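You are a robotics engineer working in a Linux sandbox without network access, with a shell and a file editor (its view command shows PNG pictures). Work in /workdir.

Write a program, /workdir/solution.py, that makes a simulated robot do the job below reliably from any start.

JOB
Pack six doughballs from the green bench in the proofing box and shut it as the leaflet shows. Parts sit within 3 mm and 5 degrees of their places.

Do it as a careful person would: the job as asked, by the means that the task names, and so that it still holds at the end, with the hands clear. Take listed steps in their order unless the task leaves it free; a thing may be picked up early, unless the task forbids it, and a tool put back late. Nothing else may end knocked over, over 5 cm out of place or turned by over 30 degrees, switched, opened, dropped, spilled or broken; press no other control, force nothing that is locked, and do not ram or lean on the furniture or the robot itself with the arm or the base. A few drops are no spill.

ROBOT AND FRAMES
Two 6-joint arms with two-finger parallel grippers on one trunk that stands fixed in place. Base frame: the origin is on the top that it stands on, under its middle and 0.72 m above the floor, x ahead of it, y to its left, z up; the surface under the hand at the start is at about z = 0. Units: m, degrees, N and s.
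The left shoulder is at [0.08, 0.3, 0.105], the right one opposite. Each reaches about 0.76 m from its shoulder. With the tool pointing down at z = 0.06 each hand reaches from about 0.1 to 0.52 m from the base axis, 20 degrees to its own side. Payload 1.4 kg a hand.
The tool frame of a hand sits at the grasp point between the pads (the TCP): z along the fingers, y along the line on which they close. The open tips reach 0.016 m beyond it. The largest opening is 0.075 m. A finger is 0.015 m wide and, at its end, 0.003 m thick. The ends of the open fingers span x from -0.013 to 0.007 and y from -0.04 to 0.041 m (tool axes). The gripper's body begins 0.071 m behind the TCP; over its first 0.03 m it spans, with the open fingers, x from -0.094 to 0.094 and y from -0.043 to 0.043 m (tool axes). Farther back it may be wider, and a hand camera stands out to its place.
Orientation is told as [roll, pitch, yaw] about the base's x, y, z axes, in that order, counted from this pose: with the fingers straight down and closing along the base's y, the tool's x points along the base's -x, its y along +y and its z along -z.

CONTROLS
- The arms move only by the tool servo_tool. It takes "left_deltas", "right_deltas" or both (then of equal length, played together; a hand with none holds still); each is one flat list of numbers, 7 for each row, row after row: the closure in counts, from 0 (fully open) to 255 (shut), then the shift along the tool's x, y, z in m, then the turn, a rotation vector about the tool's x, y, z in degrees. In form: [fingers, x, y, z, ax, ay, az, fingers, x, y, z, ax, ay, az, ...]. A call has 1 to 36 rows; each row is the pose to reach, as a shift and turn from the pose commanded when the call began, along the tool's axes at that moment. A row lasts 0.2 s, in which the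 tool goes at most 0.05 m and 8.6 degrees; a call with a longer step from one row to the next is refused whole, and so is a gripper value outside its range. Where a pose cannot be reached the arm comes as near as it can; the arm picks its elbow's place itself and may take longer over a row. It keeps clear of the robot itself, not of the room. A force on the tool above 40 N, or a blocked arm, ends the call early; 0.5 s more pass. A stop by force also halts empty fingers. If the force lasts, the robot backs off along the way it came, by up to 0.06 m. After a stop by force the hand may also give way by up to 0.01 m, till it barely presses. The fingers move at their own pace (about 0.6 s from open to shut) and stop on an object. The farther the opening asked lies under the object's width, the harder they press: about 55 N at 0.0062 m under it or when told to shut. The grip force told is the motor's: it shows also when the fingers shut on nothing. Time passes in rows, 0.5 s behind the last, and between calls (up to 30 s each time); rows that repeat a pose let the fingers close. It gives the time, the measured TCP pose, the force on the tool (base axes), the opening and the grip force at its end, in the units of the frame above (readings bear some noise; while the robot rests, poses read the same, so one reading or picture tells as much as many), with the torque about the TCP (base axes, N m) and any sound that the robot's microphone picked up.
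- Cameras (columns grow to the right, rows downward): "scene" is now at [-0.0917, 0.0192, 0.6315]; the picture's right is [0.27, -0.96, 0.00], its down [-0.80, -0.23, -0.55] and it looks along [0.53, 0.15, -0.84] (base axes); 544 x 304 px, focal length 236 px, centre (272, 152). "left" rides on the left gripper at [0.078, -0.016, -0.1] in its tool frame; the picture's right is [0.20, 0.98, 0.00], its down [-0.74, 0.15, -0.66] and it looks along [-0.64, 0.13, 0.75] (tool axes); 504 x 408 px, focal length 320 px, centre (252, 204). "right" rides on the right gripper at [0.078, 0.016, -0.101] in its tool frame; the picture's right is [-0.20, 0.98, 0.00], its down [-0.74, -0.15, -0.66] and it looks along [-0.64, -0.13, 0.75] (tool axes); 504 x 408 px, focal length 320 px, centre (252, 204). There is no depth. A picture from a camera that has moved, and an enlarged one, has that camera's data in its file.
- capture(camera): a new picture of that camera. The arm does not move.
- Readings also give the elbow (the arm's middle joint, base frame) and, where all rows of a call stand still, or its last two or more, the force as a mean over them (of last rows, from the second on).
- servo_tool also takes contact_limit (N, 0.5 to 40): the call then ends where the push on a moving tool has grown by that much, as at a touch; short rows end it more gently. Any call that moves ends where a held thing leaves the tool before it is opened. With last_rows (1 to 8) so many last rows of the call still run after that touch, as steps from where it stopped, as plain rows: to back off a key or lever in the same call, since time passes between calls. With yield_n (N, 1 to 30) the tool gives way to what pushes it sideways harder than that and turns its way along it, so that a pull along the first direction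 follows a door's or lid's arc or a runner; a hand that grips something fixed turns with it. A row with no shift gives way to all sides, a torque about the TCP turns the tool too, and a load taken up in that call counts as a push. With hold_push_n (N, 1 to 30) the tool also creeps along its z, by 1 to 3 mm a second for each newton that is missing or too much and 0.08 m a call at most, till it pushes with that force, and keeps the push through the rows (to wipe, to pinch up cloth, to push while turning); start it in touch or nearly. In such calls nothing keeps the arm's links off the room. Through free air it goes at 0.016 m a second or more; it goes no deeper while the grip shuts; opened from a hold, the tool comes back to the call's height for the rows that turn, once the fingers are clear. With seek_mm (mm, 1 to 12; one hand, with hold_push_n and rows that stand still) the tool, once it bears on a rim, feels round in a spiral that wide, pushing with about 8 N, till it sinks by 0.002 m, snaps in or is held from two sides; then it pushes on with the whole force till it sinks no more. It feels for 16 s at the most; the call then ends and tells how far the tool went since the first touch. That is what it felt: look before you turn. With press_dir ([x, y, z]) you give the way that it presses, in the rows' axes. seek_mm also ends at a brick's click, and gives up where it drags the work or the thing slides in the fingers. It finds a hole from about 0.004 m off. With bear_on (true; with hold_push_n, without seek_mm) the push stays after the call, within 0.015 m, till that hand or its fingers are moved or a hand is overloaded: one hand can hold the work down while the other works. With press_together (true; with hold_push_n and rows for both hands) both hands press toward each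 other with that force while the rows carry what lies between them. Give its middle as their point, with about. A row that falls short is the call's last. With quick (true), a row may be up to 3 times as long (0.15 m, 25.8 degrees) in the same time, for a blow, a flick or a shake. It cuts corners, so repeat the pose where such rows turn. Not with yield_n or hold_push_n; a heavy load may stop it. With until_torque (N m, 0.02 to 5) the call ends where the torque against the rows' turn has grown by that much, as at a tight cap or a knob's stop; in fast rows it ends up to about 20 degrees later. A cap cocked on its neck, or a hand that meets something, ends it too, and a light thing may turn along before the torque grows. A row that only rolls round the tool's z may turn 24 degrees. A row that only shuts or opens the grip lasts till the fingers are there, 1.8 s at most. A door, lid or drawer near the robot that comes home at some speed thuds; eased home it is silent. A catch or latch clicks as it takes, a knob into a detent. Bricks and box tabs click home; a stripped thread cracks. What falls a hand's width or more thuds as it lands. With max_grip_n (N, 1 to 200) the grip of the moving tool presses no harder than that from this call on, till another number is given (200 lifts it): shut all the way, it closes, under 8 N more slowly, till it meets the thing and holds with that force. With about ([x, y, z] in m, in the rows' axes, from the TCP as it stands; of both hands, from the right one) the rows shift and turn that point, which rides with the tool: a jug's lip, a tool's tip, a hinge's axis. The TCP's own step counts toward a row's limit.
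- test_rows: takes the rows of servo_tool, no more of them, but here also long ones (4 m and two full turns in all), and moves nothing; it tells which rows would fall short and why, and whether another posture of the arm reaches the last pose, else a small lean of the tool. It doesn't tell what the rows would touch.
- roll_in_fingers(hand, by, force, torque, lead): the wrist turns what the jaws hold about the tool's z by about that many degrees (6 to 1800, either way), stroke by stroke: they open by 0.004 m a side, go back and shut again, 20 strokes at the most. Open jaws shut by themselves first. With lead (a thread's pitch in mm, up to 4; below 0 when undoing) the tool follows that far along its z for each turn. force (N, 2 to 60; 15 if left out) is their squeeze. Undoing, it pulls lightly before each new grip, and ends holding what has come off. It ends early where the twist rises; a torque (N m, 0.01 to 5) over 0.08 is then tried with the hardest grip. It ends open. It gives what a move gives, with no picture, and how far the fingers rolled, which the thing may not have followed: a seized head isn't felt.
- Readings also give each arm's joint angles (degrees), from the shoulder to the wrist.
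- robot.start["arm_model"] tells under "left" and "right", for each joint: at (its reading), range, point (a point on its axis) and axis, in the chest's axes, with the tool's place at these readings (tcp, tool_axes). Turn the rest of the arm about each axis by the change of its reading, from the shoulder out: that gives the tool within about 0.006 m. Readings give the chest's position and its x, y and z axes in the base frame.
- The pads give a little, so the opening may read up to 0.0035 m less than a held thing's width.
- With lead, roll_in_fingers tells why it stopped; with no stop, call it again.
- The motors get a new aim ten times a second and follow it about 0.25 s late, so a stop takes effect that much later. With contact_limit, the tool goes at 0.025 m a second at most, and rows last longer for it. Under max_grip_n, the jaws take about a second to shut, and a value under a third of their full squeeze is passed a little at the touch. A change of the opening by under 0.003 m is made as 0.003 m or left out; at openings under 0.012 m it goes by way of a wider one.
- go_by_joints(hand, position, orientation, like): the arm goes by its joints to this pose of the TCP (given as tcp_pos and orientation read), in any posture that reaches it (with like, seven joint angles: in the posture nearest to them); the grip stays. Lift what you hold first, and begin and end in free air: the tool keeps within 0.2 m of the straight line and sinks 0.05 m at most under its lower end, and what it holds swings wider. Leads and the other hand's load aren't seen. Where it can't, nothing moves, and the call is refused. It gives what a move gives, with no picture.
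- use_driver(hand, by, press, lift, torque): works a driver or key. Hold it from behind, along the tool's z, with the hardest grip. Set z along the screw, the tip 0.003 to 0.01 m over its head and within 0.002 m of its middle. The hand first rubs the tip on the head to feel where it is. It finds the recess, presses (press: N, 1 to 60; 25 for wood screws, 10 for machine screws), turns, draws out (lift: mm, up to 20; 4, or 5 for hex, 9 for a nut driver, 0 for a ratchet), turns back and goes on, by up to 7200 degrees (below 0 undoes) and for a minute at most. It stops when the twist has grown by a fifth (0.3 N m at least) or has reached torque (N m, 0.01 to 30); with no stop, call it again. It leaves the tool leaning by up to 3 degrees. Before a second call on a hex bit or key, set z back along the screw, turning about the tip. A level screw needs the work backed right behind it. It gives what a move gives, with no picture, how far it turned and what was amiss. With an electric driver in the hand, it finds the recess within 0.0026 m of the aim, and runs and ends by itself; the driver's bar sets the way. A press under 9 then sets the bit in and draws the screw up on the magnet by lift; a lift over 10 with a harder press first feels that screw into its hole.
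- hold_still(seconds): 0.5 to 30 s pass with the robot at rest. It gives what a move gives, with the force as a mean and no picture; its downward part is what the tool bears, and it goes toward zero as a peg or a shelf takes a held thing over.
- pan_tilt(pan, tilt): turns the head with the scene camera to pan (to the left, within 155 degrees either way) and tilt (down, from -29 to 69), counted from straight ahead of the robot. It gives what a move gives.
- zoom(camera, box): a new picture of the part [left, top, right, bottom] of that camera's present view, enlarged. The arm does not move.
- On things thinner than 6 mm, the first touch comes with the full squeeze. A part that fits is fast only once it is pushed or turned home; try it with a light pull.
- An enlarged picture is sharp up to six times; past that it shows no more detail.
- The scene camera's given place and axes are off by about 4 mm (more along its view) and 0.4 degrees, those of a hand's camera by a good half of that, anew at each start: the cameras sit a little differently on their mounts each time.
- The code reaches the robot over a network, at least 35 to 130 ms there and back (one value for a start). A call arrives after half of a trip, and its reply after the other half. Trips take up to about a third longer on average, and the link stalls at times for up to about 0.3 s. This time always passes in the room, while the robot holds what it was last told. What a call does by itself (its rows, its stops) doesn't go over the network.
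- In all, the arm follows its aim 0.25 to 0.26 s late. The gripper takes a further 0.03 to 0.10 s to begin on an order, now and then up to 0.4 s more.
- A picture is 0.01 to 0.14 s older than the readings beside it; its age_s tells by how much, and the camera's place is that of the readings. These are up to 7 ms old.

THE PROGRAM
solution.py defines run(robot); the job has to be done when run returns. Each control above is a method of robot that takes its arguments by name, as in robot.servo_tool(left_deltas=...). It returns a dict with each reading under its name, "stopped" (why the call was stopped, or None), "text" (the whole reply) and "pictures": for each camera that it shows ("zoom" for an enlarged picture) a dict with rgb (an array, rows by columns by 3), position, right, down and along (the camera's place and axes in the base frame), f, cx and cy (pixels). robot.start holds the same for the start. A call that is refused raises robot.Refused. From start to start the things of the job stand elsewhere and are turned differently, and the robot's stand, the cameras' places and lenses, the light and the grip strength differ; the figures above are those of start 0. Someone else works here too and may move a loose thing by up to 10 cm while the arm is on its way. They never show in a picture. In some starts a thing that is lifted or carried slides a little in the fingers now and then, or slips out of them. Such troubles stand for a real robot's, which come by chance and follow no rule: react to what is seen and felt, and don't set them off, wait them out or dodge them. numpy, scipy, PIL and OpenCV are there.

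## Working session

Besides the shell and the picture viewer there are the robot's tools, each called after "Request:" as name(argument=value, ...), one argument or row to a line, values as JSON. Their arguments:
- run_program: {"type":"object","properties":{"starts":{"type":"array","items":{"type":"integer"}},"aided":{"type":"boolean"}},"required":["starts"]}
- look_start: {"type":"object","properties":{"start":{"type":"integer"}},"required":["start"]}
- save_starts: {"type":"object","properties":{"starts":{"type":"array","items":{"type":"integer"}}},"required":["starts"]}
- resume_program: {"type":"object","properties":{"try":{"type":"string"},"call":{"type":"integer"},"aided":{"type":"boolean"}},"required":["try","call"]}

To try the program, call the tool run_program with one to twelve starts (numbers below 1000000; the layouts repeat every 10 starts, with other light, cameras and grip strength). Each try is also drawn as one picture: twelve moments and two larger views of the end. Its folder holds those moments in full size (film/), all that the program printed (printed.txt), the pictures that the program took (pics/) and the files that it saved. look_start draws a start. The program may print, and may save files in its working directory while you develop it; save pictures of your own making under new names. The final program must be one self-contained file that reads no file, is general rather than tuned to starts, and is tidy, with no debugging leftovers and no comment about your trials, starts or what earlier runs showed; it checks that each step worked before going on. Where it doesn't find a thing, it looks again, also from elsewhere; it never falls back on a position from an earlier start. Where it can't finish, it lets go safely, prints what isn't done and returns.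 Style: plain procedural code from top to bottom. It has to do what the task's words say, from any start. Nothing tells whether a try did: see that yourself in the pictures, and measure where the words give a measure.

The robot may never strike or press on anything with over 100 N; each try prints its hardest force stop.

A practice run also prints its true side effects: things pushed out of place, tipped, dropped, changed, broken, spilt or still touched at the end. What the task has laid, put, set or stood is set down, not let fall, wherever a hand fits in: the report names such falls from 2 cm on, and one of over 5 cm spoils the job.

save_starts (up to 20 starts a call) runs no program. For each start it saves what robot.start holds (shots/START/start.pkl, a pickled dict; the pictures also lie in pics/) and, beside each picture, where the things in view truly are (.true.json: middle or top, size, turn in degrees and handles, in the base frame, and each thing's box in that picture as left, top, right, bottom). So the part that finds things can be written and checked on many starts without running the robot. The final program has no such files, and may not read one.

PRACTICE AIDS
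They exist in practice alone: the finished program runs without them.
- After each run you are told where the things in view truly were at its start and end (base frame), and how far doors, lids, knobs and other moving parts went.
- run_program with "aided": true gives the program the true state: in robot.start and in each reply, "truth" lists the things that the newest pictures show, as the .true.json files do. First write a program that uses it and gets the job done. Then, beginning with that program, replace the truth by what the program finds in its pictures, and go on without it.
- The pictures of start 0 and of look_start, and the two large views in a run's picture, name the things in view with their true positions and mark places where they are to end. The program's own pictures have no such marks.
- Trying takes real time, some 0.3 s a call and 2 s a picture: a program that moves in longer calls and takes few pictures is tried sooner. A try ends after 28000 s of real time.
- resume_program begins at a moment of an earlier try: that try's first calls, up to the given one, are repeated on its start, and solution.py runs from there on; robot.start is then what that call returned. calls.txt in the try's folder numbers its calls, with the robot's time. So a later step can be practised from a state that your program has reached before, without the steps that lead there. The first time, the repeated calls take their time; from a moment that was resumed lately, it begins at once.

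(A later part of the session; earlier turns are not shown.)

```bash
cd /workdir && wc -l src/*.py && cat src/a_core.py
```

```text
  420 src/a_core.py
  499 src/b_see.py
   48 src/b_zhold.py
  155 src/c_dough.py
  128 src/d_lid.py
  215 src/e_plugs.py
   30 src/z_run.py
 1495 total
"""Pack six doughballs into the proofing box, then fit its lid, two pegs and the vent bung.

Poses are 4 x 4 matrices in the base frame. One Kalman filter holds the errors of the cameras and
of the arms' readings, and the poses of box and lid. It is fed by fitting the edges of known
shapes to the pictures.
"""
import cv2
import numpy as np
from scipy.spatial.transform import Rotation

# Sizes of the parts (m). The x of box and lid runs through their tabs, the y along the long side.
HALF_X, HALF_Y, RIM, WALL, FLOOR = 0.115, 0.15, 0.09, 0.003, 0.004
TAB_X, TAB_Y, HOLE_X = 0.149, 0.03, 0.133
LID_THICK, LIP, HANDLE = 0.004, 0.009, np.array([0.04, 0.009, 0.025])
VENT, VENT_RADIUS = np.array([0.0, -0.085, 0.004]), 0.009
BALLS, BALL_Z = 6, 0.028
BALL, SQUEEZED = np.array([0.042, 0.0325, 0.030]), np.array([0.044, 0.029, 0.031])  # half axes
BLOCK_TOP = 0.026
# Head radius, head height, shank radius, shank length. The origin lies under the head.
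PLUGS = {"peg": (0.0115, 0.018, 0.005, 0.017), "bung": (0.014, 0.014, 0.0087, 0.009)}

# The gripper: its widest opening and a finger's outline as the hand camera sees it.
OPEN = 0.075
CRUISE = 0.145  # the height at which a hand passes over the box
DOUGH_OPENING, DOUGH_FORCE = 0.051, 4.5  # dough creeps, so the opening is limited too
FINGER = np.array([[0.0059, 0.0212, -0.0444], [0.006, 0.0072, -0.0112], [0.0059, 0.0025, 0.0159],
                   [0.005, 0.0, 0.016], [-0.0061, 0.0, 0.0151], [-0.0295, 0.0005, -0.0111]])
HANDS = ("left", "right")
JOINTS = [0, 1, 3, 4, 5, 6]
WEIGHTS = np.array([1, 1, 1, 0.2, 0.2, 0.2])  # weighs a turn against a shift

# Colour mixes that are high inside a thing and low beside it.
BLUE, BLUISH, WHITE = (0, 0, 1), (-0.5, -1, 1.5), (0.4, 0.2, 0.4)
NOT_RED, NOT_GREEN, CREAM, REDDISH = (-1, 0, 0), (0, -1, 0), (3.2, -2.5, -0.5), (1, -0.5, -0.5)

# Where each unknown sits in the filter's state. Camera errors and poses take six numbers; an arm
# takes six joint offsets, a shift and the sag of three joints.
SLOT = {"scene": slice(0, 6), "left": slice(6, 12), "right": slice(12, 18), "box": slice(18, 24),
        "lid": slice(24, 30), "left arm": slice(30, 42), "right arm": slice(42, 54)}
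ARM_DOUBT = np.diag(np.r_[np.radians([1, 1.5, 2, 2.5, 2, 2]), [0.004] * 3, np.radians([1, 2, 2])] ** 2)

S = {}  # the robot, its latest readings and all that has been found out so far


class Trouble(Exception):
    """A step did not go as planned."""


# ---------------------------------------------------------------- geometry

def frame(position=(0, 0, 0), turn=(0, 0, 0)):
    """A pose from a position and a rotation vector in radians."""
    pose = np.eye(4)
    pose[:3, :3] = cv2.Rodrigues(np.array(turn, float))[0]
    pose[:3, 3] = position
    return pose


def turn_of(pose):
    return Rotation.from_matrix(pose[:3, :3]).as_rotvec()


def level(position, yaw):
    return frame(position, (0, 0, np.radians(yaw)))


def yaw_of(pose):
    return np.degrees(np.arctan2(pose[1, 0], pose[0, 0]))


def tilt_of(pose):
    return np.degrees(np.arccos(np.clip(pose[2, 2], -1, 1)))


def inverse(pose):
    return np.linalg.inv(pose)


def carry(pose, points):
    return np.asarray(points, float) @ pose[:3, :3].T + pose[:3, 3]


def shifted(pose, shift):
    return frame(shift) @ pose


def raised(pose, height):
    return shifted(pose, (0, 0, height))


def nudged(pose, step):
    """The pose after a shift and a turn about its own origin, both in base axes."""
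    moved = frame(turn=step[3:]) @ pose
    moved[:3, 3] = pose[:3, 3] + step[:3]
    return moved


def step_between(start, end):
    return np.r_[end[:3, 3] - start[:3, 3], turn_of(end @ inverse(start))]


def distance(start, end):
    return np.linalg.norm(end[:3, 3] - start[:3, 3])


def hand_pose(position, yaw=0.0, lean=0.0, roll=0.0):
    """Fingers down, leaning ahead by lean and to the left by roll, then turned by yaw."""
    pose = frame(position)
    pose[:3, :3] = Rotation.from_euler("xyz", [roll, -lean, yaw], degrees=True).as_matrix()
    return pose @ np.diag([-1.0, 1.0, -1.0, 1.0])


def spread(shift, degrees):
    """Covariance of a pose from its standard deviations along and about x, y and z."""
    return np.diag(np.r_[np.ones(3) * shift, np.radians(np.ones(3) * degrees)] ** 2)


# ---------------------------------------------------------------- the arms

def load_arm(start, hand):
    model, chest = start["arm_model"][hand], np.array(start["chest position"])
    axes = np.array(model["axis"])[JOINTS]
    tool = frame(np.array(model["tcp"]) + chest)
    tool[:3, :3] = Rotation.from_matrix(np.array(model["tool_axes"]).T).as_matrix()
    limits = np.array(model["range"])[JOINTS] + [3, -3]
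    limits[2, 0] = 35  # short of the stretched elbow
    S[hand] = dict(home=np.array(model["at"])[JOINTS], limits=limits, tool=tool, opening=OPEN,
                   points=np.array(model["point"])[JOINTS] + chest,
                   axes=axes / np.linalg.norm(axes, axis=1)[:, None])
    arm = S[hand]
    arm["home levers"] = levers(tool, arm["points"], arm["axes"])
    arm["home swing"] = np.cross(arm["axes"], tool[:3, 3] - arm["points"]).T


def chain(hand, angles):
    """The tool's pose at these joint angles, and a point and the direction of each axis."""
    arm, pose, points, axes = S[hand], np.eye(4), [], []
    for point, axis, angle in zip(arm["points"], arm["axes"], np.radians(angles - arm["home"])):
        points.append(pose[:3, :3] @ point + pose[:3, 3])
        axes.append(pose[:3, :3] @ axis)
        joint = frame(turn=axis * angle)
        joint[:3, 3] = point - joint[:3, :3] @ point
        pose = pose @ joint
    return pose @ arm["tool"], np.array(points), np.array(axes)


def levers(tool, points, axes):
    """The lever of the hand's weight about shoulder, elbow and wrist."""
    arms = tool[:3, 3] - 0.17 * tool[:3, 2] - points[1:4]
    return axes[1:4, 1] * arms[:, 0] - axes[1:4, 0] * arms[:, 1]


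def true_chain(hand, angles, state=None):
    """Like chain, but with the joint offsets and the sag that the readings don't show."""
    arm = S[hand]
    errors = (S["state"] if state is None else state)[SLOT[hand + " arm"]]
    offsets = errors[:6].copy()
    offsets[1:4] += errors[9:] * (levers(*chain(hand, angles)) - arm["home levers"])
    tool, points, axes = chain(hand, angles + np.degrees(offsets))
    shift = errors[6:9] - arm["home swing"] @ errors[:6]
    return shifted(tool, shift), points + shift, axes


def solve(hand, pose, guess=None, model=true_chain, limited=True):
    """Joint angles that bring the tool to this pose, or None where it is out of reach."""
    arm = S[hand]
    if guess is None:
        ahead = pose[:3, 3] - 0.1 * pose[:3, 2] - arm["points"][0]
        bearing = np.degrees(np.arctan2(ahead[1], ahead[0]))
        guess = np.array([bearing * arm["axes"][0, 2], 15, 90, 60, 90, 0])
    angles = np.array(guess, float)
    for _ in range(20):
        tool, points, axes = model(hand, angles)
        miss = step_between(tool, pose) * WEIGHTS
        if np.linalg.norm(miss) < 2e-5:
            inside = (angles >= arm["limits"][:, 0]) & (angles <= arm["limits"][:, 1])
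            return angles if inside.all() or not limited else None
        slope = np.vstack([np.cross(axes, tool[:3, 3] - points).T, axes.T]) * WEIGHTS[:, None]
        step = np.degrees(slope.T @ np.linalg.solve(slope @ slope.T + 1e-5 * np.eye(6), miss))
        angles += step * min(1.0, 30 / np.abs(step).max())
    return None


def within_reach(hand, pose, most=45):
    """The pose, with the fingers leaning away from the shoulder as little as the arm needs."""
    ahead = pose[:3, 3] - S[hand]["points"][0]
    axis = np.array([ahead[1], -ahead[0], 0]) / np.hypot(ahead[0], ahead[1])
    for lean in range(0, most + 1, 5):
        leaning = nudged(pose, np.r_[0, 0, 0, axis * np.radians(lean)])
        if solve(hand, leaning) is not None:
            return leaning
    return None


def take_readings(reply):
    S["reply"] = reply
    for hand in HANDS:
        roll, pitch, yaw = reply[hand + "_orientation"]
        read = hand_pose(reply[hand + "_tcp_pos"], yaw, -pitch, roll)
        rounded = np.array(reply[hand + "_joint angles"])[JOINTS]
        exact = solve(hand, read, rounded, chain, limited=False)
        S[hand].update(angles=rounded if exact is None else exact,
                       width=reply[hand + "_grip_width"])
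    return reply


def tool_of(hand):
    return true_chain(hand, S[hand]["angles"])[0]


# ---------------------------------------------------------------- moving

def as_rows(hand, steps):
    closure = round(255 * (1 - S[hand]["opening"] / OPEN))
    return {hand + "_deltas": [float(x) for step in steps
                               for x in (closure, *step[:3, 3], *np.degrees(turn_of(step)))]}


def servo(hand, steps, **options):
    """Play these poses, told from the tool's present one, with the opening last asked for."""
    return take_readings(S["robot"].servo_tool(**as_rows(hand, steps), **options))


def can_come_down(hand, pose):
    """Ask the robot whether the hand can come down to this pose without meeting its body."""
    here = chain(hand, S[hand]["angles"])[0]
    read = chain(hand, solve(hand, pose))[0]
    steps = [inverse(here) @ raised(read, rise) for rise in (0.08, 0.03, -0.005)]
    text = S["robot"].test_rows(**as_rows(hand, steps))["text"]
    return "row 2" not in text and "row 3" not in text


def follow(hand, path, speed):
    """Run along a path of joint angles, easing in and out."""
    path = np.array(path)
    poses = [chain(hand, angles)[0] for angles in path]
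    steps = [step_between(a, b) for a, b in zip(poses, poses[1:])]
    rows = np.cumsum([0] + [max(np.linalg.norm(step[:3]) / (0.2 * speed), 1e-6,
                                np.degrees(np.linalg.norm(step[3:])) / 6.5) for step in steps])
    count = int(np.ceil(1.25 * rows[-1]))
    phase = np.arange(1, count + 1) / count
    marks = rows[-1] * (phase - 0.25 * np.sin(2 * np.pi * phase) / (2 * np.pi))
    poses = [chain(hand, np.array([np.interp(mark, rows, joint) for joint in path.T]))[0]
             for mark in marks]
    origin = chain(hand, path[0])[0]
    for _ in range(8):
        steps = [inverse(origin) @ pose for pose in poses[:36]]
        steps = steps[:next((i for i, step in enumerate(steps)
                             if np.linalg.norm(turn_of(step)) > 2.0), len(steps))]
        stopped = servo(hand, steps)["stopped"]
        if not stopped:
            origin, poses = poses[len(steps) - 1], poses[len(steps):]
            if not poses:
                return
        elif "left the tool" in stopped:
            # Soft things set this off too. Whether it is true is seen after the move.
            origin = chain(hand, S[hand]["angles"])[0]
            poses = poses[np.argmin([np.linalg.norm(step_between(origin, pose) * WEIGHTS)
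                                     for pose in poses[:len(steps)]]):]
        else:
            break
    raise Trouble("the %s hand was stopped: %s" % (hand, stopped))


def straight_path(hand, angles, goal):
    """Joint angles along the straight line from these angles to the goal, or None."""
    start = true_chain(hand, angles)[0]
    step = step_between(start, goal)
    count = int(max(np.linalg.norm(step[:3]) / 0.015, np.linalg.norm(step[3:]) / 0.1)) + 1
    path = []
    for i in range(1, count + 1):
        angles = solve(hand, nudged(start, step * i / count), angles, limited=False)
        if angles is None:
            return None
        path.append(angles)
    slack = np.abs(np.clip(path, *S[hand]["limits"].T) - path).max(0)
    return path if (slack <= [2, 2, 10, 2, 2, 2]).all() else None


def go(hand, *goals, speed=0.2, swing=()):
    """Move through the goals: by the joints to those numbered in swing, else in a straight line."""
    path = [S[hand]["angles"]]
    for i, goal in enumerate(goals):
        if goal is None:
            leg = None
        elif i in swing:
            end = solve(hand, goal)
            leg = None if end is None else list(np.linspace(path[-1], end, 16)[1:])
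        else:
            leg = straight_path(hand, path[-1], goal)
        if leg is None:
            raise Trouble("a place is out of the %s hand's reach" % hand)
        path += leg
    follow(hand, path, speed)


def settle(hand, goal, tolerance=0.0008, speed=0.06, tries=4):
    """Go to the goal and make up for what the soft joints leave over."""
    for _ in range(tries):
        go(hand, goal, speed=speed)
        if distance(tool_of(hand), goal) < tolerance:
            return
    if distance(tool_of(hand), goal) > tolerance + 0.005:
        raise Trouble("the %s hand does not get to where it should" % hand)


def bearing_of(hand, pose):
    x, y, _ = pose[:3, 3] - S[hand]["points"][0]
    return np.degrees(np.arctan2(y, x))


def drawn_in(hand, pose, radius=0.26):
    """The pose, brought to within this radius of the shoulder."""
    ahead = (pose[:3, 3] - S[hand]["points"][0]) * (1, 1, 0)
    return shifted(pose, ahead * min(0, radius / np.linalg.norm(ahead) - 1))


def travel(hand, goal, height=CRUISE, speed=0.2, direct=False):
    """Go up to this height, over to the goal and down to it. Wide swings are made drawn in."""
    here = tool_of(hand)
    start, end = (raised(pose, max(0, height - pose[2, 3])) for pose in (here, goal))
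    before, after = [start] * int(here[2, 3] < height - 0.01), [end]
    if abs(bearing_of(hand, start) - bearing_of(hand, end)) > 30 and not direct:
        before, after = before + [drawn_in(hand, start)], [drawn_in(hand, end), end]
    go(hand, *[within_reach(hand, pose) for pose in before + after + [goal]], speed=speed,
       swing=[len(before)])


def grip(hand, opening, force=200):
    """Open or shut the fingers where they are and tell how wide they then stand."""
    S[hand]["opening"] = float(np.clip(opening, 0, OPEN))
    servo(hand, [np.eye(4)] * 3, max_grip_n=force)
    return S[hand]["width"]


# ---------------------------------------------------------------- keeping clear

def gripper_parts(width):
    """Corner points of the gripper's convex parts, in the tool's frame."""
    parts = []
    for side in (-1, 1):
        tiers = [[(x, side * (width / 2 + y), z) for x in (near, far) for y in (0, thick)]
                 for near, far, thick, z in ((0.006, -0.006, 0.003, 0.016),
                                             (0.006, -0.03, 0.0072, -0.011),
                                             (0.008, -0.06, 0.023, -0.046),
                                             (0.012, -0.085, 0.026, -0.066))]
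        parts += [np.array(a + b) for a, b in zip(tiers, tiers[1:])]
    reach = max(0.045, width / 2 + 0.03)
    parts.append(np.array([(x, y, z) for x in (0.012, -0.094) for y in (-reach, reach)
                           for z in (-0.064, -0.09)]))
    return parts


def camera_block(hand):
    middle = np.array([0.081, -0.016 if hand == "left" else 0.016, -0.104])
    ways = np.array([(x, y, z) for x in (-1, 0, 1) for y in (-1, 0, 1) for z in (-1, 0, 1)
                     if (x, y, z) != (0, 0, 0)], float)
    return middle + 0.021 * ways / np.linalg.norm(ways, axis=1)[:, None]


def gripper_points(hand, width):
    """Points all over the gripper and its camera, in the tool's frame."""
    shares = np.linspace(0, 1, 7)[:, None, None, None]
    points = [(shares * part[:, None] + (1 - shares) * part[None]).reshape(-1, 3)
              for part in gripper_parts(width)]
    return np.unique(np.vstack(points + [camera_block(hand)]).round(4), axis=0)


def block(pose, low, high):
    """A cuboid to keep clear of."""
    low, high = np.array(low, float), np.array(high, float)
    return "block", pose @ frame((low + high) / 2), (high - low) / 2


def box_solids():
    box, solids = pose_of("box"), []
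    for s in (-1, 1):
        solids += [
            block(box @ frame((s * (HALF_X - WALL / 2), 0, 0)), (-0.002, -HALF_Y, 0),
                  (0.002, HALF_Y, RIM)),
            block(box @ frame((0, s * (HALF_Y - WALL / 2), 0)), (-HALF_X, -0.002, 0),
                  (HALF_X, 0.002, RIM)),
            block(box @ frame((s * HOLE_X, 0, RIM)), (-0.017, -TAB_Y, -0.016), (0.017, TAB_Y, 0))]
    return solids


def robot_solids():
    """The arms' feet and the mast of the head."""
    feet = [block(frame(S[hand]["points"][0] * [1, 1, 0]), (-0.055, -0.055, 0),
                  (0.055, 0.055, 0.15)) for hand in HANDS]
    return feet + [block(np.eye(4), (-0.045, -0.045, 0), (0.045, 0.045, 0.6))]


def ball_solids(balls, size):
    return [("ball", ball, size) for ball in balls]


def clearance(points, solids):
    """The least distance from these points to the solids."""
    least = 1.0
    for kind, pose, half in solids:
        local = np.abs(carry(inverse(pose), points))
        if kind == "ball":
            size = np.linalg.norm(local / half, axis=1) + 1e-9
            gaps = (size - 1) * size / (np.linalg.norm(local / half ** 2, axis=1) + 1e-9)
        else:
            beyond = local - half
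            gaps = np.linalg.norm(np.maximum(beyond, 0), axis=1) + np.minimum(beyond.max(1), 0)
        least = min(least, gaps.min())
    return least


def best_option(options, usable):
    """Of (cost, option) pairs, the cheapest option that is usable."""
    for _, option in sorted(options, key=lambda pair: pair[0])[:250]:
        if usable(option):
            return option
    return None
```

```bash
cd /workdir && cat src/b_see.py
```

```text
# ---------------------------------------------------------------- pictures

def start_filter():
    S["state"], S["doubt"] = np.zeros(54), np.zeros((54, 54))
    S["doubt"][SLOT["scene"], SLOT["scene"]] = spread([0.003, 0.003, 0.005], 0.4)
    for hand in HANDS:
        S["state"][SLOT[hand + " arm"]][9:] = np.radians([1, 4, 5])
        S["doubt"][SLOT[hand], SLOT[hand]] = spread(0.0022, 0.25)
        S["doubt"][SLOT[hand + " arm"], SLOT[hand + " arm"]] = ARM_DOUBT


def pose_of(thing, state=None):
    numbers = (S["state"] if state is None else state)[SLOT[thing]]
    return frame(numbers[:3], numbers[3:])


def suppose(thing, pose, doubt):
    """Forget where the box or the lid was and take it to be about here."""
    slot = SLOT[thing]
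    S["state"][slot] = np.r_[pose[:3, 3], turn_of(pose)]
    S["doubt"][slot, :] = S["doubt"][:, slot] = 0
    S["doubt"][slot, slot] = doubt


def hues(rgb):
    """Red and blue against green, as logarithms, and the green itself."""
    rgb = rgb + 4
    return np.log(rgb[..., 0] / rgb[..., 1]), np.log(rgb[..., 2] / rgb[..., 1]), rgb[..., 1]


def balanced(camera, rgb):
    """The picture without the camera's colour cast, which is told from the bench's green."""
    if "gains " + camera not in S:
        red, blue, light = hues(rgb)
        bench = (np.abs(red + 0.25) < 0.14) & (np.abs(blue + 0.12) < 0.14) & (light > 70)
        if bench.mean() < 0.02:
            return rgb
        cast = np.percentile(red[bench], 25) + 0.26, 0, np.median(blue[bench]) + 0.125
        S["gains " + camera] = np.exp(-np.float32(cast))
    return rgb * S["gains " + camera]


def as_shot(camera, picture):
    """A picture with the posture of the arms at its time."""
    told = frame(picture["position"])
    axes = np.array([picture["right"], picture["down"], picture["along"]]).T
    told[:3, :3] = Rotation.from_matrix(axes).as_matrix()
    if camera in HANDS:
        told = inverse(chain(camera, S[camera]["angles"])[0]) @ told
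    rgb = cv2.GaussianBlur(np.asarray(picture["rgb"], np.float32), (0, 0), 0.7)
    shot = dict(camera=camera, told=told, f=picture["f"], centre=(picture["cx"], picture["cy"]),
                rgb=balanced(camera, rgb),
                arms={hand: (S[hand]["angles"], S[hand]["width"]) for hand in HANDS})
    S["last " + camera] = shot
    return shot


def camera_pose(shot, state=None):
    camera = shot["camera"]
    pose = shot["told"] @ pose_of(camera, state)
    return true_chain(camera, shot["arms"][camera][0], state)[0] @ pose if camera in HANDS else pose


def project(shot, points, camera=None):
    local = carry(inverse(camera_pose(shot) if camera is None else camera), points)
    return shot["f"] * local[..., :2] / np.maximum(local[..., 2:], 0.005) + shot["centre"]


def sample(image, pixels, outside=0.0):
    pixels = np.clip(pixels, -9, 9999).astype(np.float32) - 0.5
    return cv2.remap(image, pixels[..., 0], pixels[..., 1], cv2.INTER_LINEAR,
                     borderMode=cv2.BORDER_CONSTANT, borderValue=outside)


def look(camera, at=None, margin=0.02):
    """Take a picture; with points to look at, an enlarged one that just holds them."""
    if at is not None:
        whole = dict(S["whole " + camera], arms={hand: (S[hand]["angles"], 0) for hand in HANDS})
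        size = np.array(whole["rgb"].shape[1::-1])
        pixels = np.clip(project(whole, at), 0, size)
        pad = whole["f"] * margin / np.linalg.norm(np.mean(at, 0) - camera_pose(whole)[:3, 3])
        half = size / 2 * np.clip(((np.ptp(pixels, axis=0) + 2 * pad) / size).max(), 1 / 6, 1)
        middle = np.clip((pixels.min(0) + pixels.max(0)) / 2, half, size - half)
        box = [int(round(x)) for x in (*(middle - half), *(middle + half))]
        if half[0] < 0.45 * size[0]:
            return as_shot(camera, S["robot"].zoom(camera=camera, box=box)["pictures"]["zoom"])
    shot = as_shot(camera, S["robot"].capture(camera=camera)["pictures"][camera])
    S["whole " + camera] = shot
    return shot


def free_view(shot, hidden=(), margin=0.003):
    """1 where the picture shows the bench and what is on it; 0 on the arms and the hidden hulls."""
    mask, camera = np.ones(shot["rgb"].shape[:2], np.uint8), camera_pose(shot)
    hulls = [(hull, margin) for hull in hidden]
    for hand, (angles, width) in shot["arms"].items():
        if shot["camera"] in ("scene", hand):
            tool, points, _ = true_chain(hand, angles)
            pad = 0.0007 if shot["camera"] == hand else 0.012
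            hulls += [(carry(tool, part), pad) for part in gripper_parts(width)]
        if shot["camera"] == "scene":
            hulls += [(points[i:i + 2], 0.05) for i in range(3)]
            hulls.append((np.vstack([points[3], carry(tool, [(-0.044, 0, -0.09)])]), 0.048))
            stalk = np.vstack([camera_block(hand), (-0.02, 0, -0.13)])
            hulls.append((carry(tool, stalk), 0.006))
    for points, pad in hulls:
        depth = np.maximum(carry(inverse(camera), points)[:, 2], 0.03).mean()
        outline = np.clip(project(shot, points, camera) - 0.5, -3000, 3000).round().astype(np.int32)
        outline = cv2.convexHull(outline)
        cv2.fillConvexPoly(mask, outline, 0)
        cv2.polylines(mask, [outline], True, 0, int(2 * pad * shot["f"] / depth) + 2)
    return mask.astype(np.float32)


def colours(shot):
    """Masks of the colours that matter. Dough is told from flour by degrees."""
    red, blue, light = hues(shot["rgb"])
    return dict(
        blue=(blue - red > 0.19) & (blue > 0.07),
        white=(np.abs(red) < 0.08) & (np.abs(blue) < 0.09) & (light > 130),
        dough=np.clip((red + 0.04) / 0.06, 0, 1) * (red < 0.2) * (light > 100)
        * (blue < -0.035) * (blue > -0.36),
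        peg=(red > 0.27) & (red < 0.68) & (blue < -0.45) & (light > 70),
        bung=(red > 0.62) & (blue > -0.25) & (shot["rgb"][..., 0] > 80))


def plan_view(shot, mask, height, free, cell):
    """A mask laid on a level plane: 1 where it is set, -1 where not, 0 where it can't be seen."""
    grid = np.stack(np.meshgrid(np.arange(-0.05, 0.7, cell), np.arange(-0.6, 0.85, cell), [height],
                                indexing="ij"), -1)[:, :, 0]
    return sample((2 * mask.astype(np.float32) - 1) * free, project(shot, grid)), grid


def peaks(score, least, radius, most):
    """Cells of the highest scores that lie at least radius cells apart."""
    score, found = score.copy(), []
    while len(found) < most and score.max() > least:
        row, column = np.unravel_index(score.argmax(), score.shape)
        found.append((row, column))
        cv2.circle(score, (int(column), int(row)), int(radius), -9.0, -1)
    return found


def spots(shot, colour, height, radius, free, least=0.4):
    """Places at this height where a patch of the colour, about this wide, shows."""
    view, grid = plan_view(shot, colours(shot)[colour], height, free, radius / 5)
    rings = np.hypot(*np.mgrid[-10:11, -10:11])
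    disc, around = (rings <= 4.5).astype(np.float32), (rings >= 8) & (rings <= 10)
    score = cv2.filter2D(view, -1, disc / disc.sum())
    score = np.where(score > least, score - 0.5 * cv2.filter2D(
        view, -1, np.float32(around / around.sum())), -1).astype(np.float32)
    return [grid[cell] for cell in peaks(score, 0.5, 9, 14)]


def rectangles(view, grid, cell):
    """Likely level poses of a shape the size of the box in a plan view."""
    reach = int(0.215 / cell)
    x, y = np.mgrid[-reach:reach + 1, -reach:reach + 1] * cell
    yaws, scores = np.arange(-88, 90, 4), []
    for yaw in np.radians(yaws):
        beyond = np.maximum(np.abs(x * np.cos(yaw) + y * np.sin(yaw)) - HALF_X,
                            np.abs(y * np.cos(yaw) - x * np.sin(yaw)) - HALF_Y)
        inside, border = beyond < 0, (beyond > 0) & (beyond < 0.025)
        edge = inside & (beyond > -0.025)
        kernel = inside / inside.sum() + edge / edge.sum() - border / border.sum()
        scores.append(cv2.filter2D(view, -1, np.float32(kernel), borderType=cv2.BORDER_CONSTANT))
    scores = np.array(scores)
    return [level(grid[at], yaws[scores[:, at[0], at[1]].argmax()])
            for at in peaks(scores.max(0), 0.9, 0.05 / cell, 3)]


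# ---------------------------------------------------------------- shapes as edges
# An edge point is 12 numbers: its place, the way along the edge, the way out, and a colour mix.

def line(start, end, out, mix, gap=0.004):
    start, end = np.array(start, float), np.array(end, float)
    length = np.linalg.norm(end - start)
    shares = np.linspace(0.1, 0.9, 6) if length < 6 * gap else \
        np.linspace(0.003 / length, 1 - 0.003 / length, int(length / gap))
    rest = np.r_[(end - start) / length, out, mix]
    return np.hstack([start + shares[:, None] * (end - start), np.tile(rest, (len(shares), 1))])


def circle(radius, height, count=32):
    angles = np.arange(count) * 2 * np.pi / count
    return np.stack([radius * np.cos(angles), radius * np.sin(angles), np.full(count, height)], 1)


def hole(middle, radius, eye, mix, whole=False):
    """A hole's rim; unless whole, only its near half, behind which it is dark."""
    ways = circle(1, 0)
    edges = np.hstack([middle + radius * ways, np.cross((0, 0, 1), ways), -ways,
                       np.tile(mix, (len(ways), 1))])
    return edges if whole else edges[ways @ (eye - middle) > 0]


def seen_from(eye, points):
    """The points on the picture plane of a camera at the eye that looks at the origin."""
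    along = -eye / np.linalg.norm(eye)
    across = np.linalg.svd(along[None])[2][1:]
    return np.float32(1000 * (points - eye) @ across.T / ((points - eye) @ along)[:, None])


def silhouette(points, eye, mix, count, beside=None):
    """The outline of a convex body, without what overlaps the convex body beside it."""
    flat = seen_from(eye, points)
    order = cv2.convexHull(flat, returnPoints=False).ravel()
    order = np.r_[order, order[0]]
    run = np.r_[0, np.cumsum(np.linalg.norm(np.diff(flat[order], axis=0), axis=1))]
    marks = (np.arange(count) + 0.5) * run[-1] / count
    places = np.stack([np.interp(marks, run, axis) for axis in points[order].T], 1)
    ways = np.diff(points[order], axis=0)[np.searchsorted(run, marks) - 1]
    edges = np.hstack([places, ways / np.linalg.norm(ways, axis=1)[:, None],
                       places - points.mean(0), np.tile(mix, (count, 1))])
    if beside is None:
        return edges
    other = cv2.convexHull(seen_from(eye, beside))
    return edges[[cv2.pointPolygonTest(other, (float(u), float(v)), True) < -3
                  for u, v in seen_from(eye, places)]]


def top_outline(height, mix):
    """The outline that box and lid share: a rectangle with two tabs."""
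    edges = []
    for s in (-1, 1):
        edges += [line((-HALF_X, s * HALF_Y, height), (HALF_X, s * HALF_Y, height), (0, s, 0), mix),
                  line((s * TAB_X, -TAB_Y, height), (s * TAB_X, TAB_Y, height), (s, 0, 0), mix,
                       0.002)]
        for k in (-1, 1):
            corner = (s * HALF_X, k * TAB_Y, height)
            edges += [line(corner, (s * HALF_X, k * HALF_Y, height), (s, 0, 0), mix),
                      line(corner, (s * TAB_X, k * TAB_Y, height), (0, k, 0), mix, 0.002)]
    return edges


def rounded(half_x, half_y, radius, heights):
    """Points on a cuboid with round upright edges."""
    ring = circle(radius, 0, 16) + 1e-9
    ring += np.sign(ring) * (half_x - radius, half_y - radius, 0)
    return np.vstack([ring + (0, 0, height) for height in heights])


def box_edges(eye):
    edges, x, y = top_outline(RIM, BLUE), HALF_X - WALL, HALF_Y - WALL
    for s in (-1, 1):
        edges += [line((-x, s * y, RIM), (x, s * y, RIM), (0, -s, 0), BLUE),
                  line((s * x, -y, RIM), (s * x, y, RIM), (-s, 0, 0), BLUE),
                  hole(np.array([s * HOLE_X, 0, RIM]), 0.0052, eye, BLUE, whole=True)]
    walls = silhouette(rounded(HALF_X, HALF_Y, 0.003, (0.0015, RIM)), eye, BLUISH, 300)
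    return np.vstack(edges + [walls[walls[:, 2] < RIM - 0.003]])


def lid_edges(eye):
    x, y, z = HANDLE
    handle = np.vstack([rounded(x, y, 0.002, (0, z - 0.002)), rounded(x - 0.002, y - 0.002, 0, [z])])
    handle = silhouette(handle, eye, NOT_RED, 60)
    edges = top_outline(0, WHITE) + [handle[handle[:, 2] > 0.002], hole(VENT, VENT_RADIUS, eye, WHITE)]
    return np.vstack(edges + [hole(np.array([s * HOLE_X, 0, 0]), 0.006, eye, WHITE) for s in (-1, 1)])


def ball_points():
    return SQUEEZED * np.vstack([circle(np.cos(a), np.sin(a), 16) for a in np.linspace(-1.5, 1.5, 13)])


def ball_shape(size):
    """The outline of an ellipsoid, which is that of the unit sphere, stretched."""
    def ball_edges(eye):
        scaled = eye / size
        span = scaled @ scaled
        across = np.linalg.svd(scaled[None])[2][1:]
        ways = circle(1, 0, 60)[:, :2]
        places = size * (scaled / span + np.sqrt(1 - 1 / span) * ways @ across)
        return np.hstack([places, 30 * size * ((ways[:, ::-1] * (-1, 1)) @ across), places,
                          np.tile(CREAM, (len(ways), 1))])
    return ball_edges


def plug_bodies(kind):
    radius, height, shank, length = PLUGS[kind]
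    return (np.vstack([circle(radius, 0), circle(radius, height - 0.0015),
                       circle(radius - 0.0015, height)]),
            np.vstack([circle(shank, 0), circle(shank, 0.0015 - length),
                       circle(shank - 0.001, -length)]))


def plug_edges(kind, with_shank):
    """The edges of a peg or the bung, as a function of the eye."""
    head, shank = plug_bodies(kind)

    def edges(eye):
        if not with_shank:
            return silhouette(head, eye, REDDISH, 70)
        return np.vstack([silhouette(head, eye, REDDISH, 70, shank),
                          silhouette(shank, eye, REDDISH, 60, head)])
    return edges


def finger_edges(width):
    edges = []
    for s in (-1, 1):
        corners = FINGER * (1, s, 1) + (0, s * width / 2, 0)
        outs = [(0, s, 0), (0, s, 0), (0, 0, 1), (0, -s, 0), (0, -s, 0)]
        edges += [line(a, b, out, NOT_GREEN, 0.0025)
                  for a, b, out in zip(corners, corners[1:], outs)]
    return np.vstack(edges)


# ---------------------------------------------------------------- fitting shapes to pictures

def find_edges(shot, camera, pose, edges, free, reach):
    """For each edge point in free view, the place nearby where the picture has its edge."""
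    pixels = project(shot, carry(pose, edges[:, :3]), camera)
    along, out = (project(shot, carry(pose, edges[:, :3] + 1e-4 * edges[:, i:i + 3]), camera) - pixels
                  for i in (3, 6))
    along /= np.linalg.norm(along, axis=1)[:, None] + 1e-12
    normal = along[:, ::-1] * (1, -1)
    normal *= np.sign((normal * out).sum(1))[:, None]
    offsets = np.arange(-reach - 2, reach + 2.1, 0.5)
    lines = pixels[:, None] + offsets[:, None] * normal[:, None]
    profile = sum(sample(shot["rgb"], lines + k * along[:, None]) for k in (-1.5, 0, 1.5)) / 3
    profile = (profile * edges[:, None, 9:]).sum(2)
    clear = sum(sample(free, lines + k * along[:, None]) for k in (-1.5, 1.5)) > 1.99
    fall = (profile[:, :-4] - profile[:, 4:]) / 2 * (clear[:, :-4] & clear[:, 4:])
    offsets, rows = offsets[2:-2], np.arange(len(edges))
    best = (fall * np.exp(-0.5 * (offsets / reach) ** 2))[:, 1:-1].argmax(1) + 1
    before, peak, after = (fall[rows, best + k] for k in (-1, 0, 1))
    between = np.clip(0.5 * (before - after) / np.minimum(before - 2 * peak + after, -1e-6), -1, 1)
    found = pixels + (offsets[best] + 0.5 * between)[:, None] * normal
    middle = clear.shape[1] // 2
    keep = clear[:, middle - 3:middle + 4].all(1)
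    return edges[keep, :3], found[keep], normal[keep], np.clip((peak[keep] - 1) / 4, 0, 1)


def fit(shot, shape, guess, doubt, free, search, slack=1.0):
    """Fit a shape's edges to a picture, looking about search metres round the guess.

    Gives the pose, its step from the guess and its covariance, how many edge points were found
    within slack pixels, and their share of those in view.
    """
    camera, step, prior = camera_pose(shot), np.zeros(6), np.linalg.inv(doubt)
    reach = np.clip(search * shot["f"] / distance(camera, guess), 3, 45)
    result = dict(pose=guess, step=step, doubt=doubt, count=0, share=0.0)
    for reach in np.geomspace(reach, 2.5 * slack, 7).repeat([2, 1, 1, 1, 1, 1, 1]):
        pose = nudged(guess, step)
        edges = shape(carry(inverse(pose), camera[:3, 3]))
        points, found, normal, weight = find_edges(shot, camera, pose, edges, free, np.ceil(reach))
        if len(points) < 10:
            return dict(result, count=0, share=0.0)
        for scale in np.maximum(reach / np.array([1, 2, 3, 4]), 0.6 * slack):
            pose = nudged(guess, step)
            world = carry(pose, points)
            local = carry(inverse(camera), world)
            miss = ((project(shot, world, camera) - found) * normal).sum(1)
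            slope = np.c_[normal, -(normal * local[:, :2]).sum(1) / local[:, 2]]
            slope = (slope * shot["f"] / local[:, 2:]) @ camera[:3, :3].T
            slope = np.c_[slope, np.cross(world - pose[:3, 3], slope)]
            trust = weight / (1 + (miss / scale) ** 2) ** 2 / (1.6 * scale) ** 2
            sureness = slope.T @ (trust[:, None] * slope) + prior
            step = step - np.linalg.solve(sureness, slope.T @ (trust * miss) + prior @ step)
        good = (np.abs(miss) < 1.2 * slack) & (weight > 0.15)
        result = dict(pose=nudged(guess, step), step=step, doubt=np.linalg.inv(sureness),
                      count=int(good.sum()), share=float(good.mean()))
    return result


def measure(shot, pose_in, shape, free, search, share=0.55, count=60):
    """Fit a shape whose pose follows from the filter's state, and let the filter learn from it."""
    state, doubt, camera = S["state"], S["doubt"].copy(), shot["camera"]
    if camera in HANDS:
        play = np.arange(54)[SLOT[camera + " arm"]][:9]
        doubt[play, play] += np.r_[np.radians([0.1] * 6), [0.0004] * 3] ** 2
    else:
        doubt[SLOT[camera], SLOT[camera]] += spread(0.0002, 0.01)
    eye, guess = camera_pose(shot), pose_in(state)
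    slope = np.stack([step_between(guess, eye @ inverse(camera_pose(shot, other)) @ pose_in(other))
                      for other in state + 1e-5 * np.eye(54)], 1) / 1e-5
    expected = slope @ doubt @ slope.T + spread(0.0002, 0.08)
    result = fit(shot, shape, guess, expected, free, search)
    surprise = result["step"] @ np.linalg.solve(expected, result["step"])
    if result["share"] < share or result["count"] < count or surprise > 45:
        return False
    gain = doubt @ slope.T @ np.linalg.inv(expected)
    S["state"] = state + gain @ result["step"]
    S["doubt"] = doubt - gain @ (expected - result["doubt"]) @ gain.T
    return True


def measure_fingers(shot):
    """Learn from the fingers in its picture how a hand camera sits on its mount."""
    hand = shot["camera"]
    angles, width = shot["arms"][hand]
    return measure(shot, lambda state: true_chain(hand, angles, state)[0],
                   lambda eye: finger_edges(width), np.ones(shot["rgb"].shape[:2], np.float32),
                   0.005, share=0.8, count=50)


def measure_thing(shot, thing, hidden=(), search=0.01, **least):
    return measure(shot, lambda state: pose_of(thing, state),
                   box_edges if thing == "box" else lid_edges, free_view(shot, hidden), search,
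                   **least)


def outline_of(thing):
    return carry(pose_of(thing), rounded(TAB_X, HALF_Y, 0.03, (0, RIM if thing == "box" else 0.02)))


def lid_hulls():
    """What the lid hides from view: its plate with the lip, and the two tabs."""
    return [carry(pose_of("lid"), rounded(x, y, 0.001, (0, -depth)))
            for x, y, depth in ((HALF_X, HALF_Y, LID_THICK + LIP), (TAB_X, TAB_Y, LID_THICK))]


def gap_between(one, other):
    """How far apart the corners of two poses of the box or lid lie."""
    corners = rounded(HALF_X, HALF_Y, 0.001, [0])
    return np.linalg.norm(carry(one, corners) - carry(other, corners), axis=1).max()


# ---------------------------------------------------------------- finding things

def box_guesses(shot, free):
    masks = colours(shot)
    free = free * (masks["dough"] < 0.5)
    top, grid = plan_view(shot, masks["blue"], RIM, free, 0.005)
    foot, _ = plan_view(shot, masks["blue"], 0, free, 0.005)
    return [(raised(pose, -RIM), spread([0.015, 0.015, 0.0002], [0.03, 0.03, 4]))
            for pose in rectangles(np.minimum(top, foot), grid, 0.005)]


def lid_guesses(shot, free):
    """Level poses on the bench and on the box first, then poses that may be tilted."""
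    white, guesses = colours(shot)["white"], []
    for height, rise, tilt in ((LID_THICK + LIP, 0.001, 0.3), (RIM + LIP, 0.005, 2), (0.06, 0.03, 12)):
        guesses += [(pose, spread([0.015, 0.015, rise], [tilt, tilt, 4]))
                    for pose in rectangles(*plan_view(shot, white, height, free, 0.005), 0.005)]
    return guesses


def search(thing, shot, hidden=()):
    """Look for the box or the lid all over a picture from the head."""
    kept = S["state"].copy(), S["doubt"].copy()
    for guess in (box_guesses if thing == "box" else lid_guesses)(shot, free_view(shot, hidden)):
        suppose(thing, *guess)
        if measure_thing(shot, thing, hidden, 0.02, share=0.6):
            return True
    S["state"], S["doubt"] = kept
    return False


def find(thing, hidden=()):
    """Make sure of the place of the box or the lid with the head's camera."""
    if S["doubt"][SLOT[thing], SLOT[thing]].any():
        S["doubt"][SLOT[thing], SLOT[thing]] += spread([0.0007, 0.0007, 0], [0, 0, 0.2])
        if measure_thing(look("scene", outline_of(thing)), thing, hidden, 0.005, share=0.68):
            return
    if not search(thing, look("scene"), hidden):
        raise Trouble("the %s is not to be seen" % thing)
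    measure_thing(look("scene", outline_of(thing)), thing, hidden, 0.005)


def in_box(pose):
    x, y, _ = carry(inverse(pose_of("box")), pose[:3, 3])
    return abs(x) < HALF_X and abs(y) < HALF_Y


def box_hulls(shot):
    """The walls of the box that stand between the camera and what is in it."""
    box = pose_of("box")
    eye = carry(inverse(box), camera_pose(shot)[:3, 3])
    hulls = []
    for s in (-1, 1):
        if s * eye[0] > HALF_X:
            hulls.append([(s * HALF_X, y, z) for y in (-HALF_Y, HALF_Y) for z in (0, RIM)])
        if s * eye[1] > HALF_Y:
            hulls.append([(x, s * HALF_Y, z) for x in (-HALF_X, HALF_X) for z in (0, RIM)])
    return [carry(box, hull) for hull in hulls]


def fit_ball(shot, place, size, free):
    """The pose of the doughball that lies about here, or None."""
    slack = max(0.8, 0.0017 * shot["f"] / distance(camera_pose(shot), frame(place)))
    fits = [fit(shot, ball_shape(size), level(place, yaw), spread([0.015, 0.015, 0.004], [2, 2, 40]),
                free, 0.012, slack) for yaw in (0, 45, 90, 135)]
    best = max(fits, key=lambda result: result["count"])
    if best["count"] < 22 or best["share"] < 0.6 or distance(best["pose"], frame(place)) > 0.03:
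        return None
    return best["pose"]


def find_balls(shot, packed=False):
    """The doughballs that a picture shows, either in the box or out of it."""
    free, balls = free_view(shot, box_hulls(shot) if packed else ()), []
    height = BALL_Z + 0.002 + FLOOR * packed
    for place in spots(shot, "dough", height, 0.03, free, 0.2):
        if in_box(frame(place)) == packed:
            ball = fit_ball(shot, place, SQUEEZED if packed else BALL, free)
            if ball is not None and all(distance(ball, other) > 0.04 for other in balls):
                balls.append(ball)
    return balls
```

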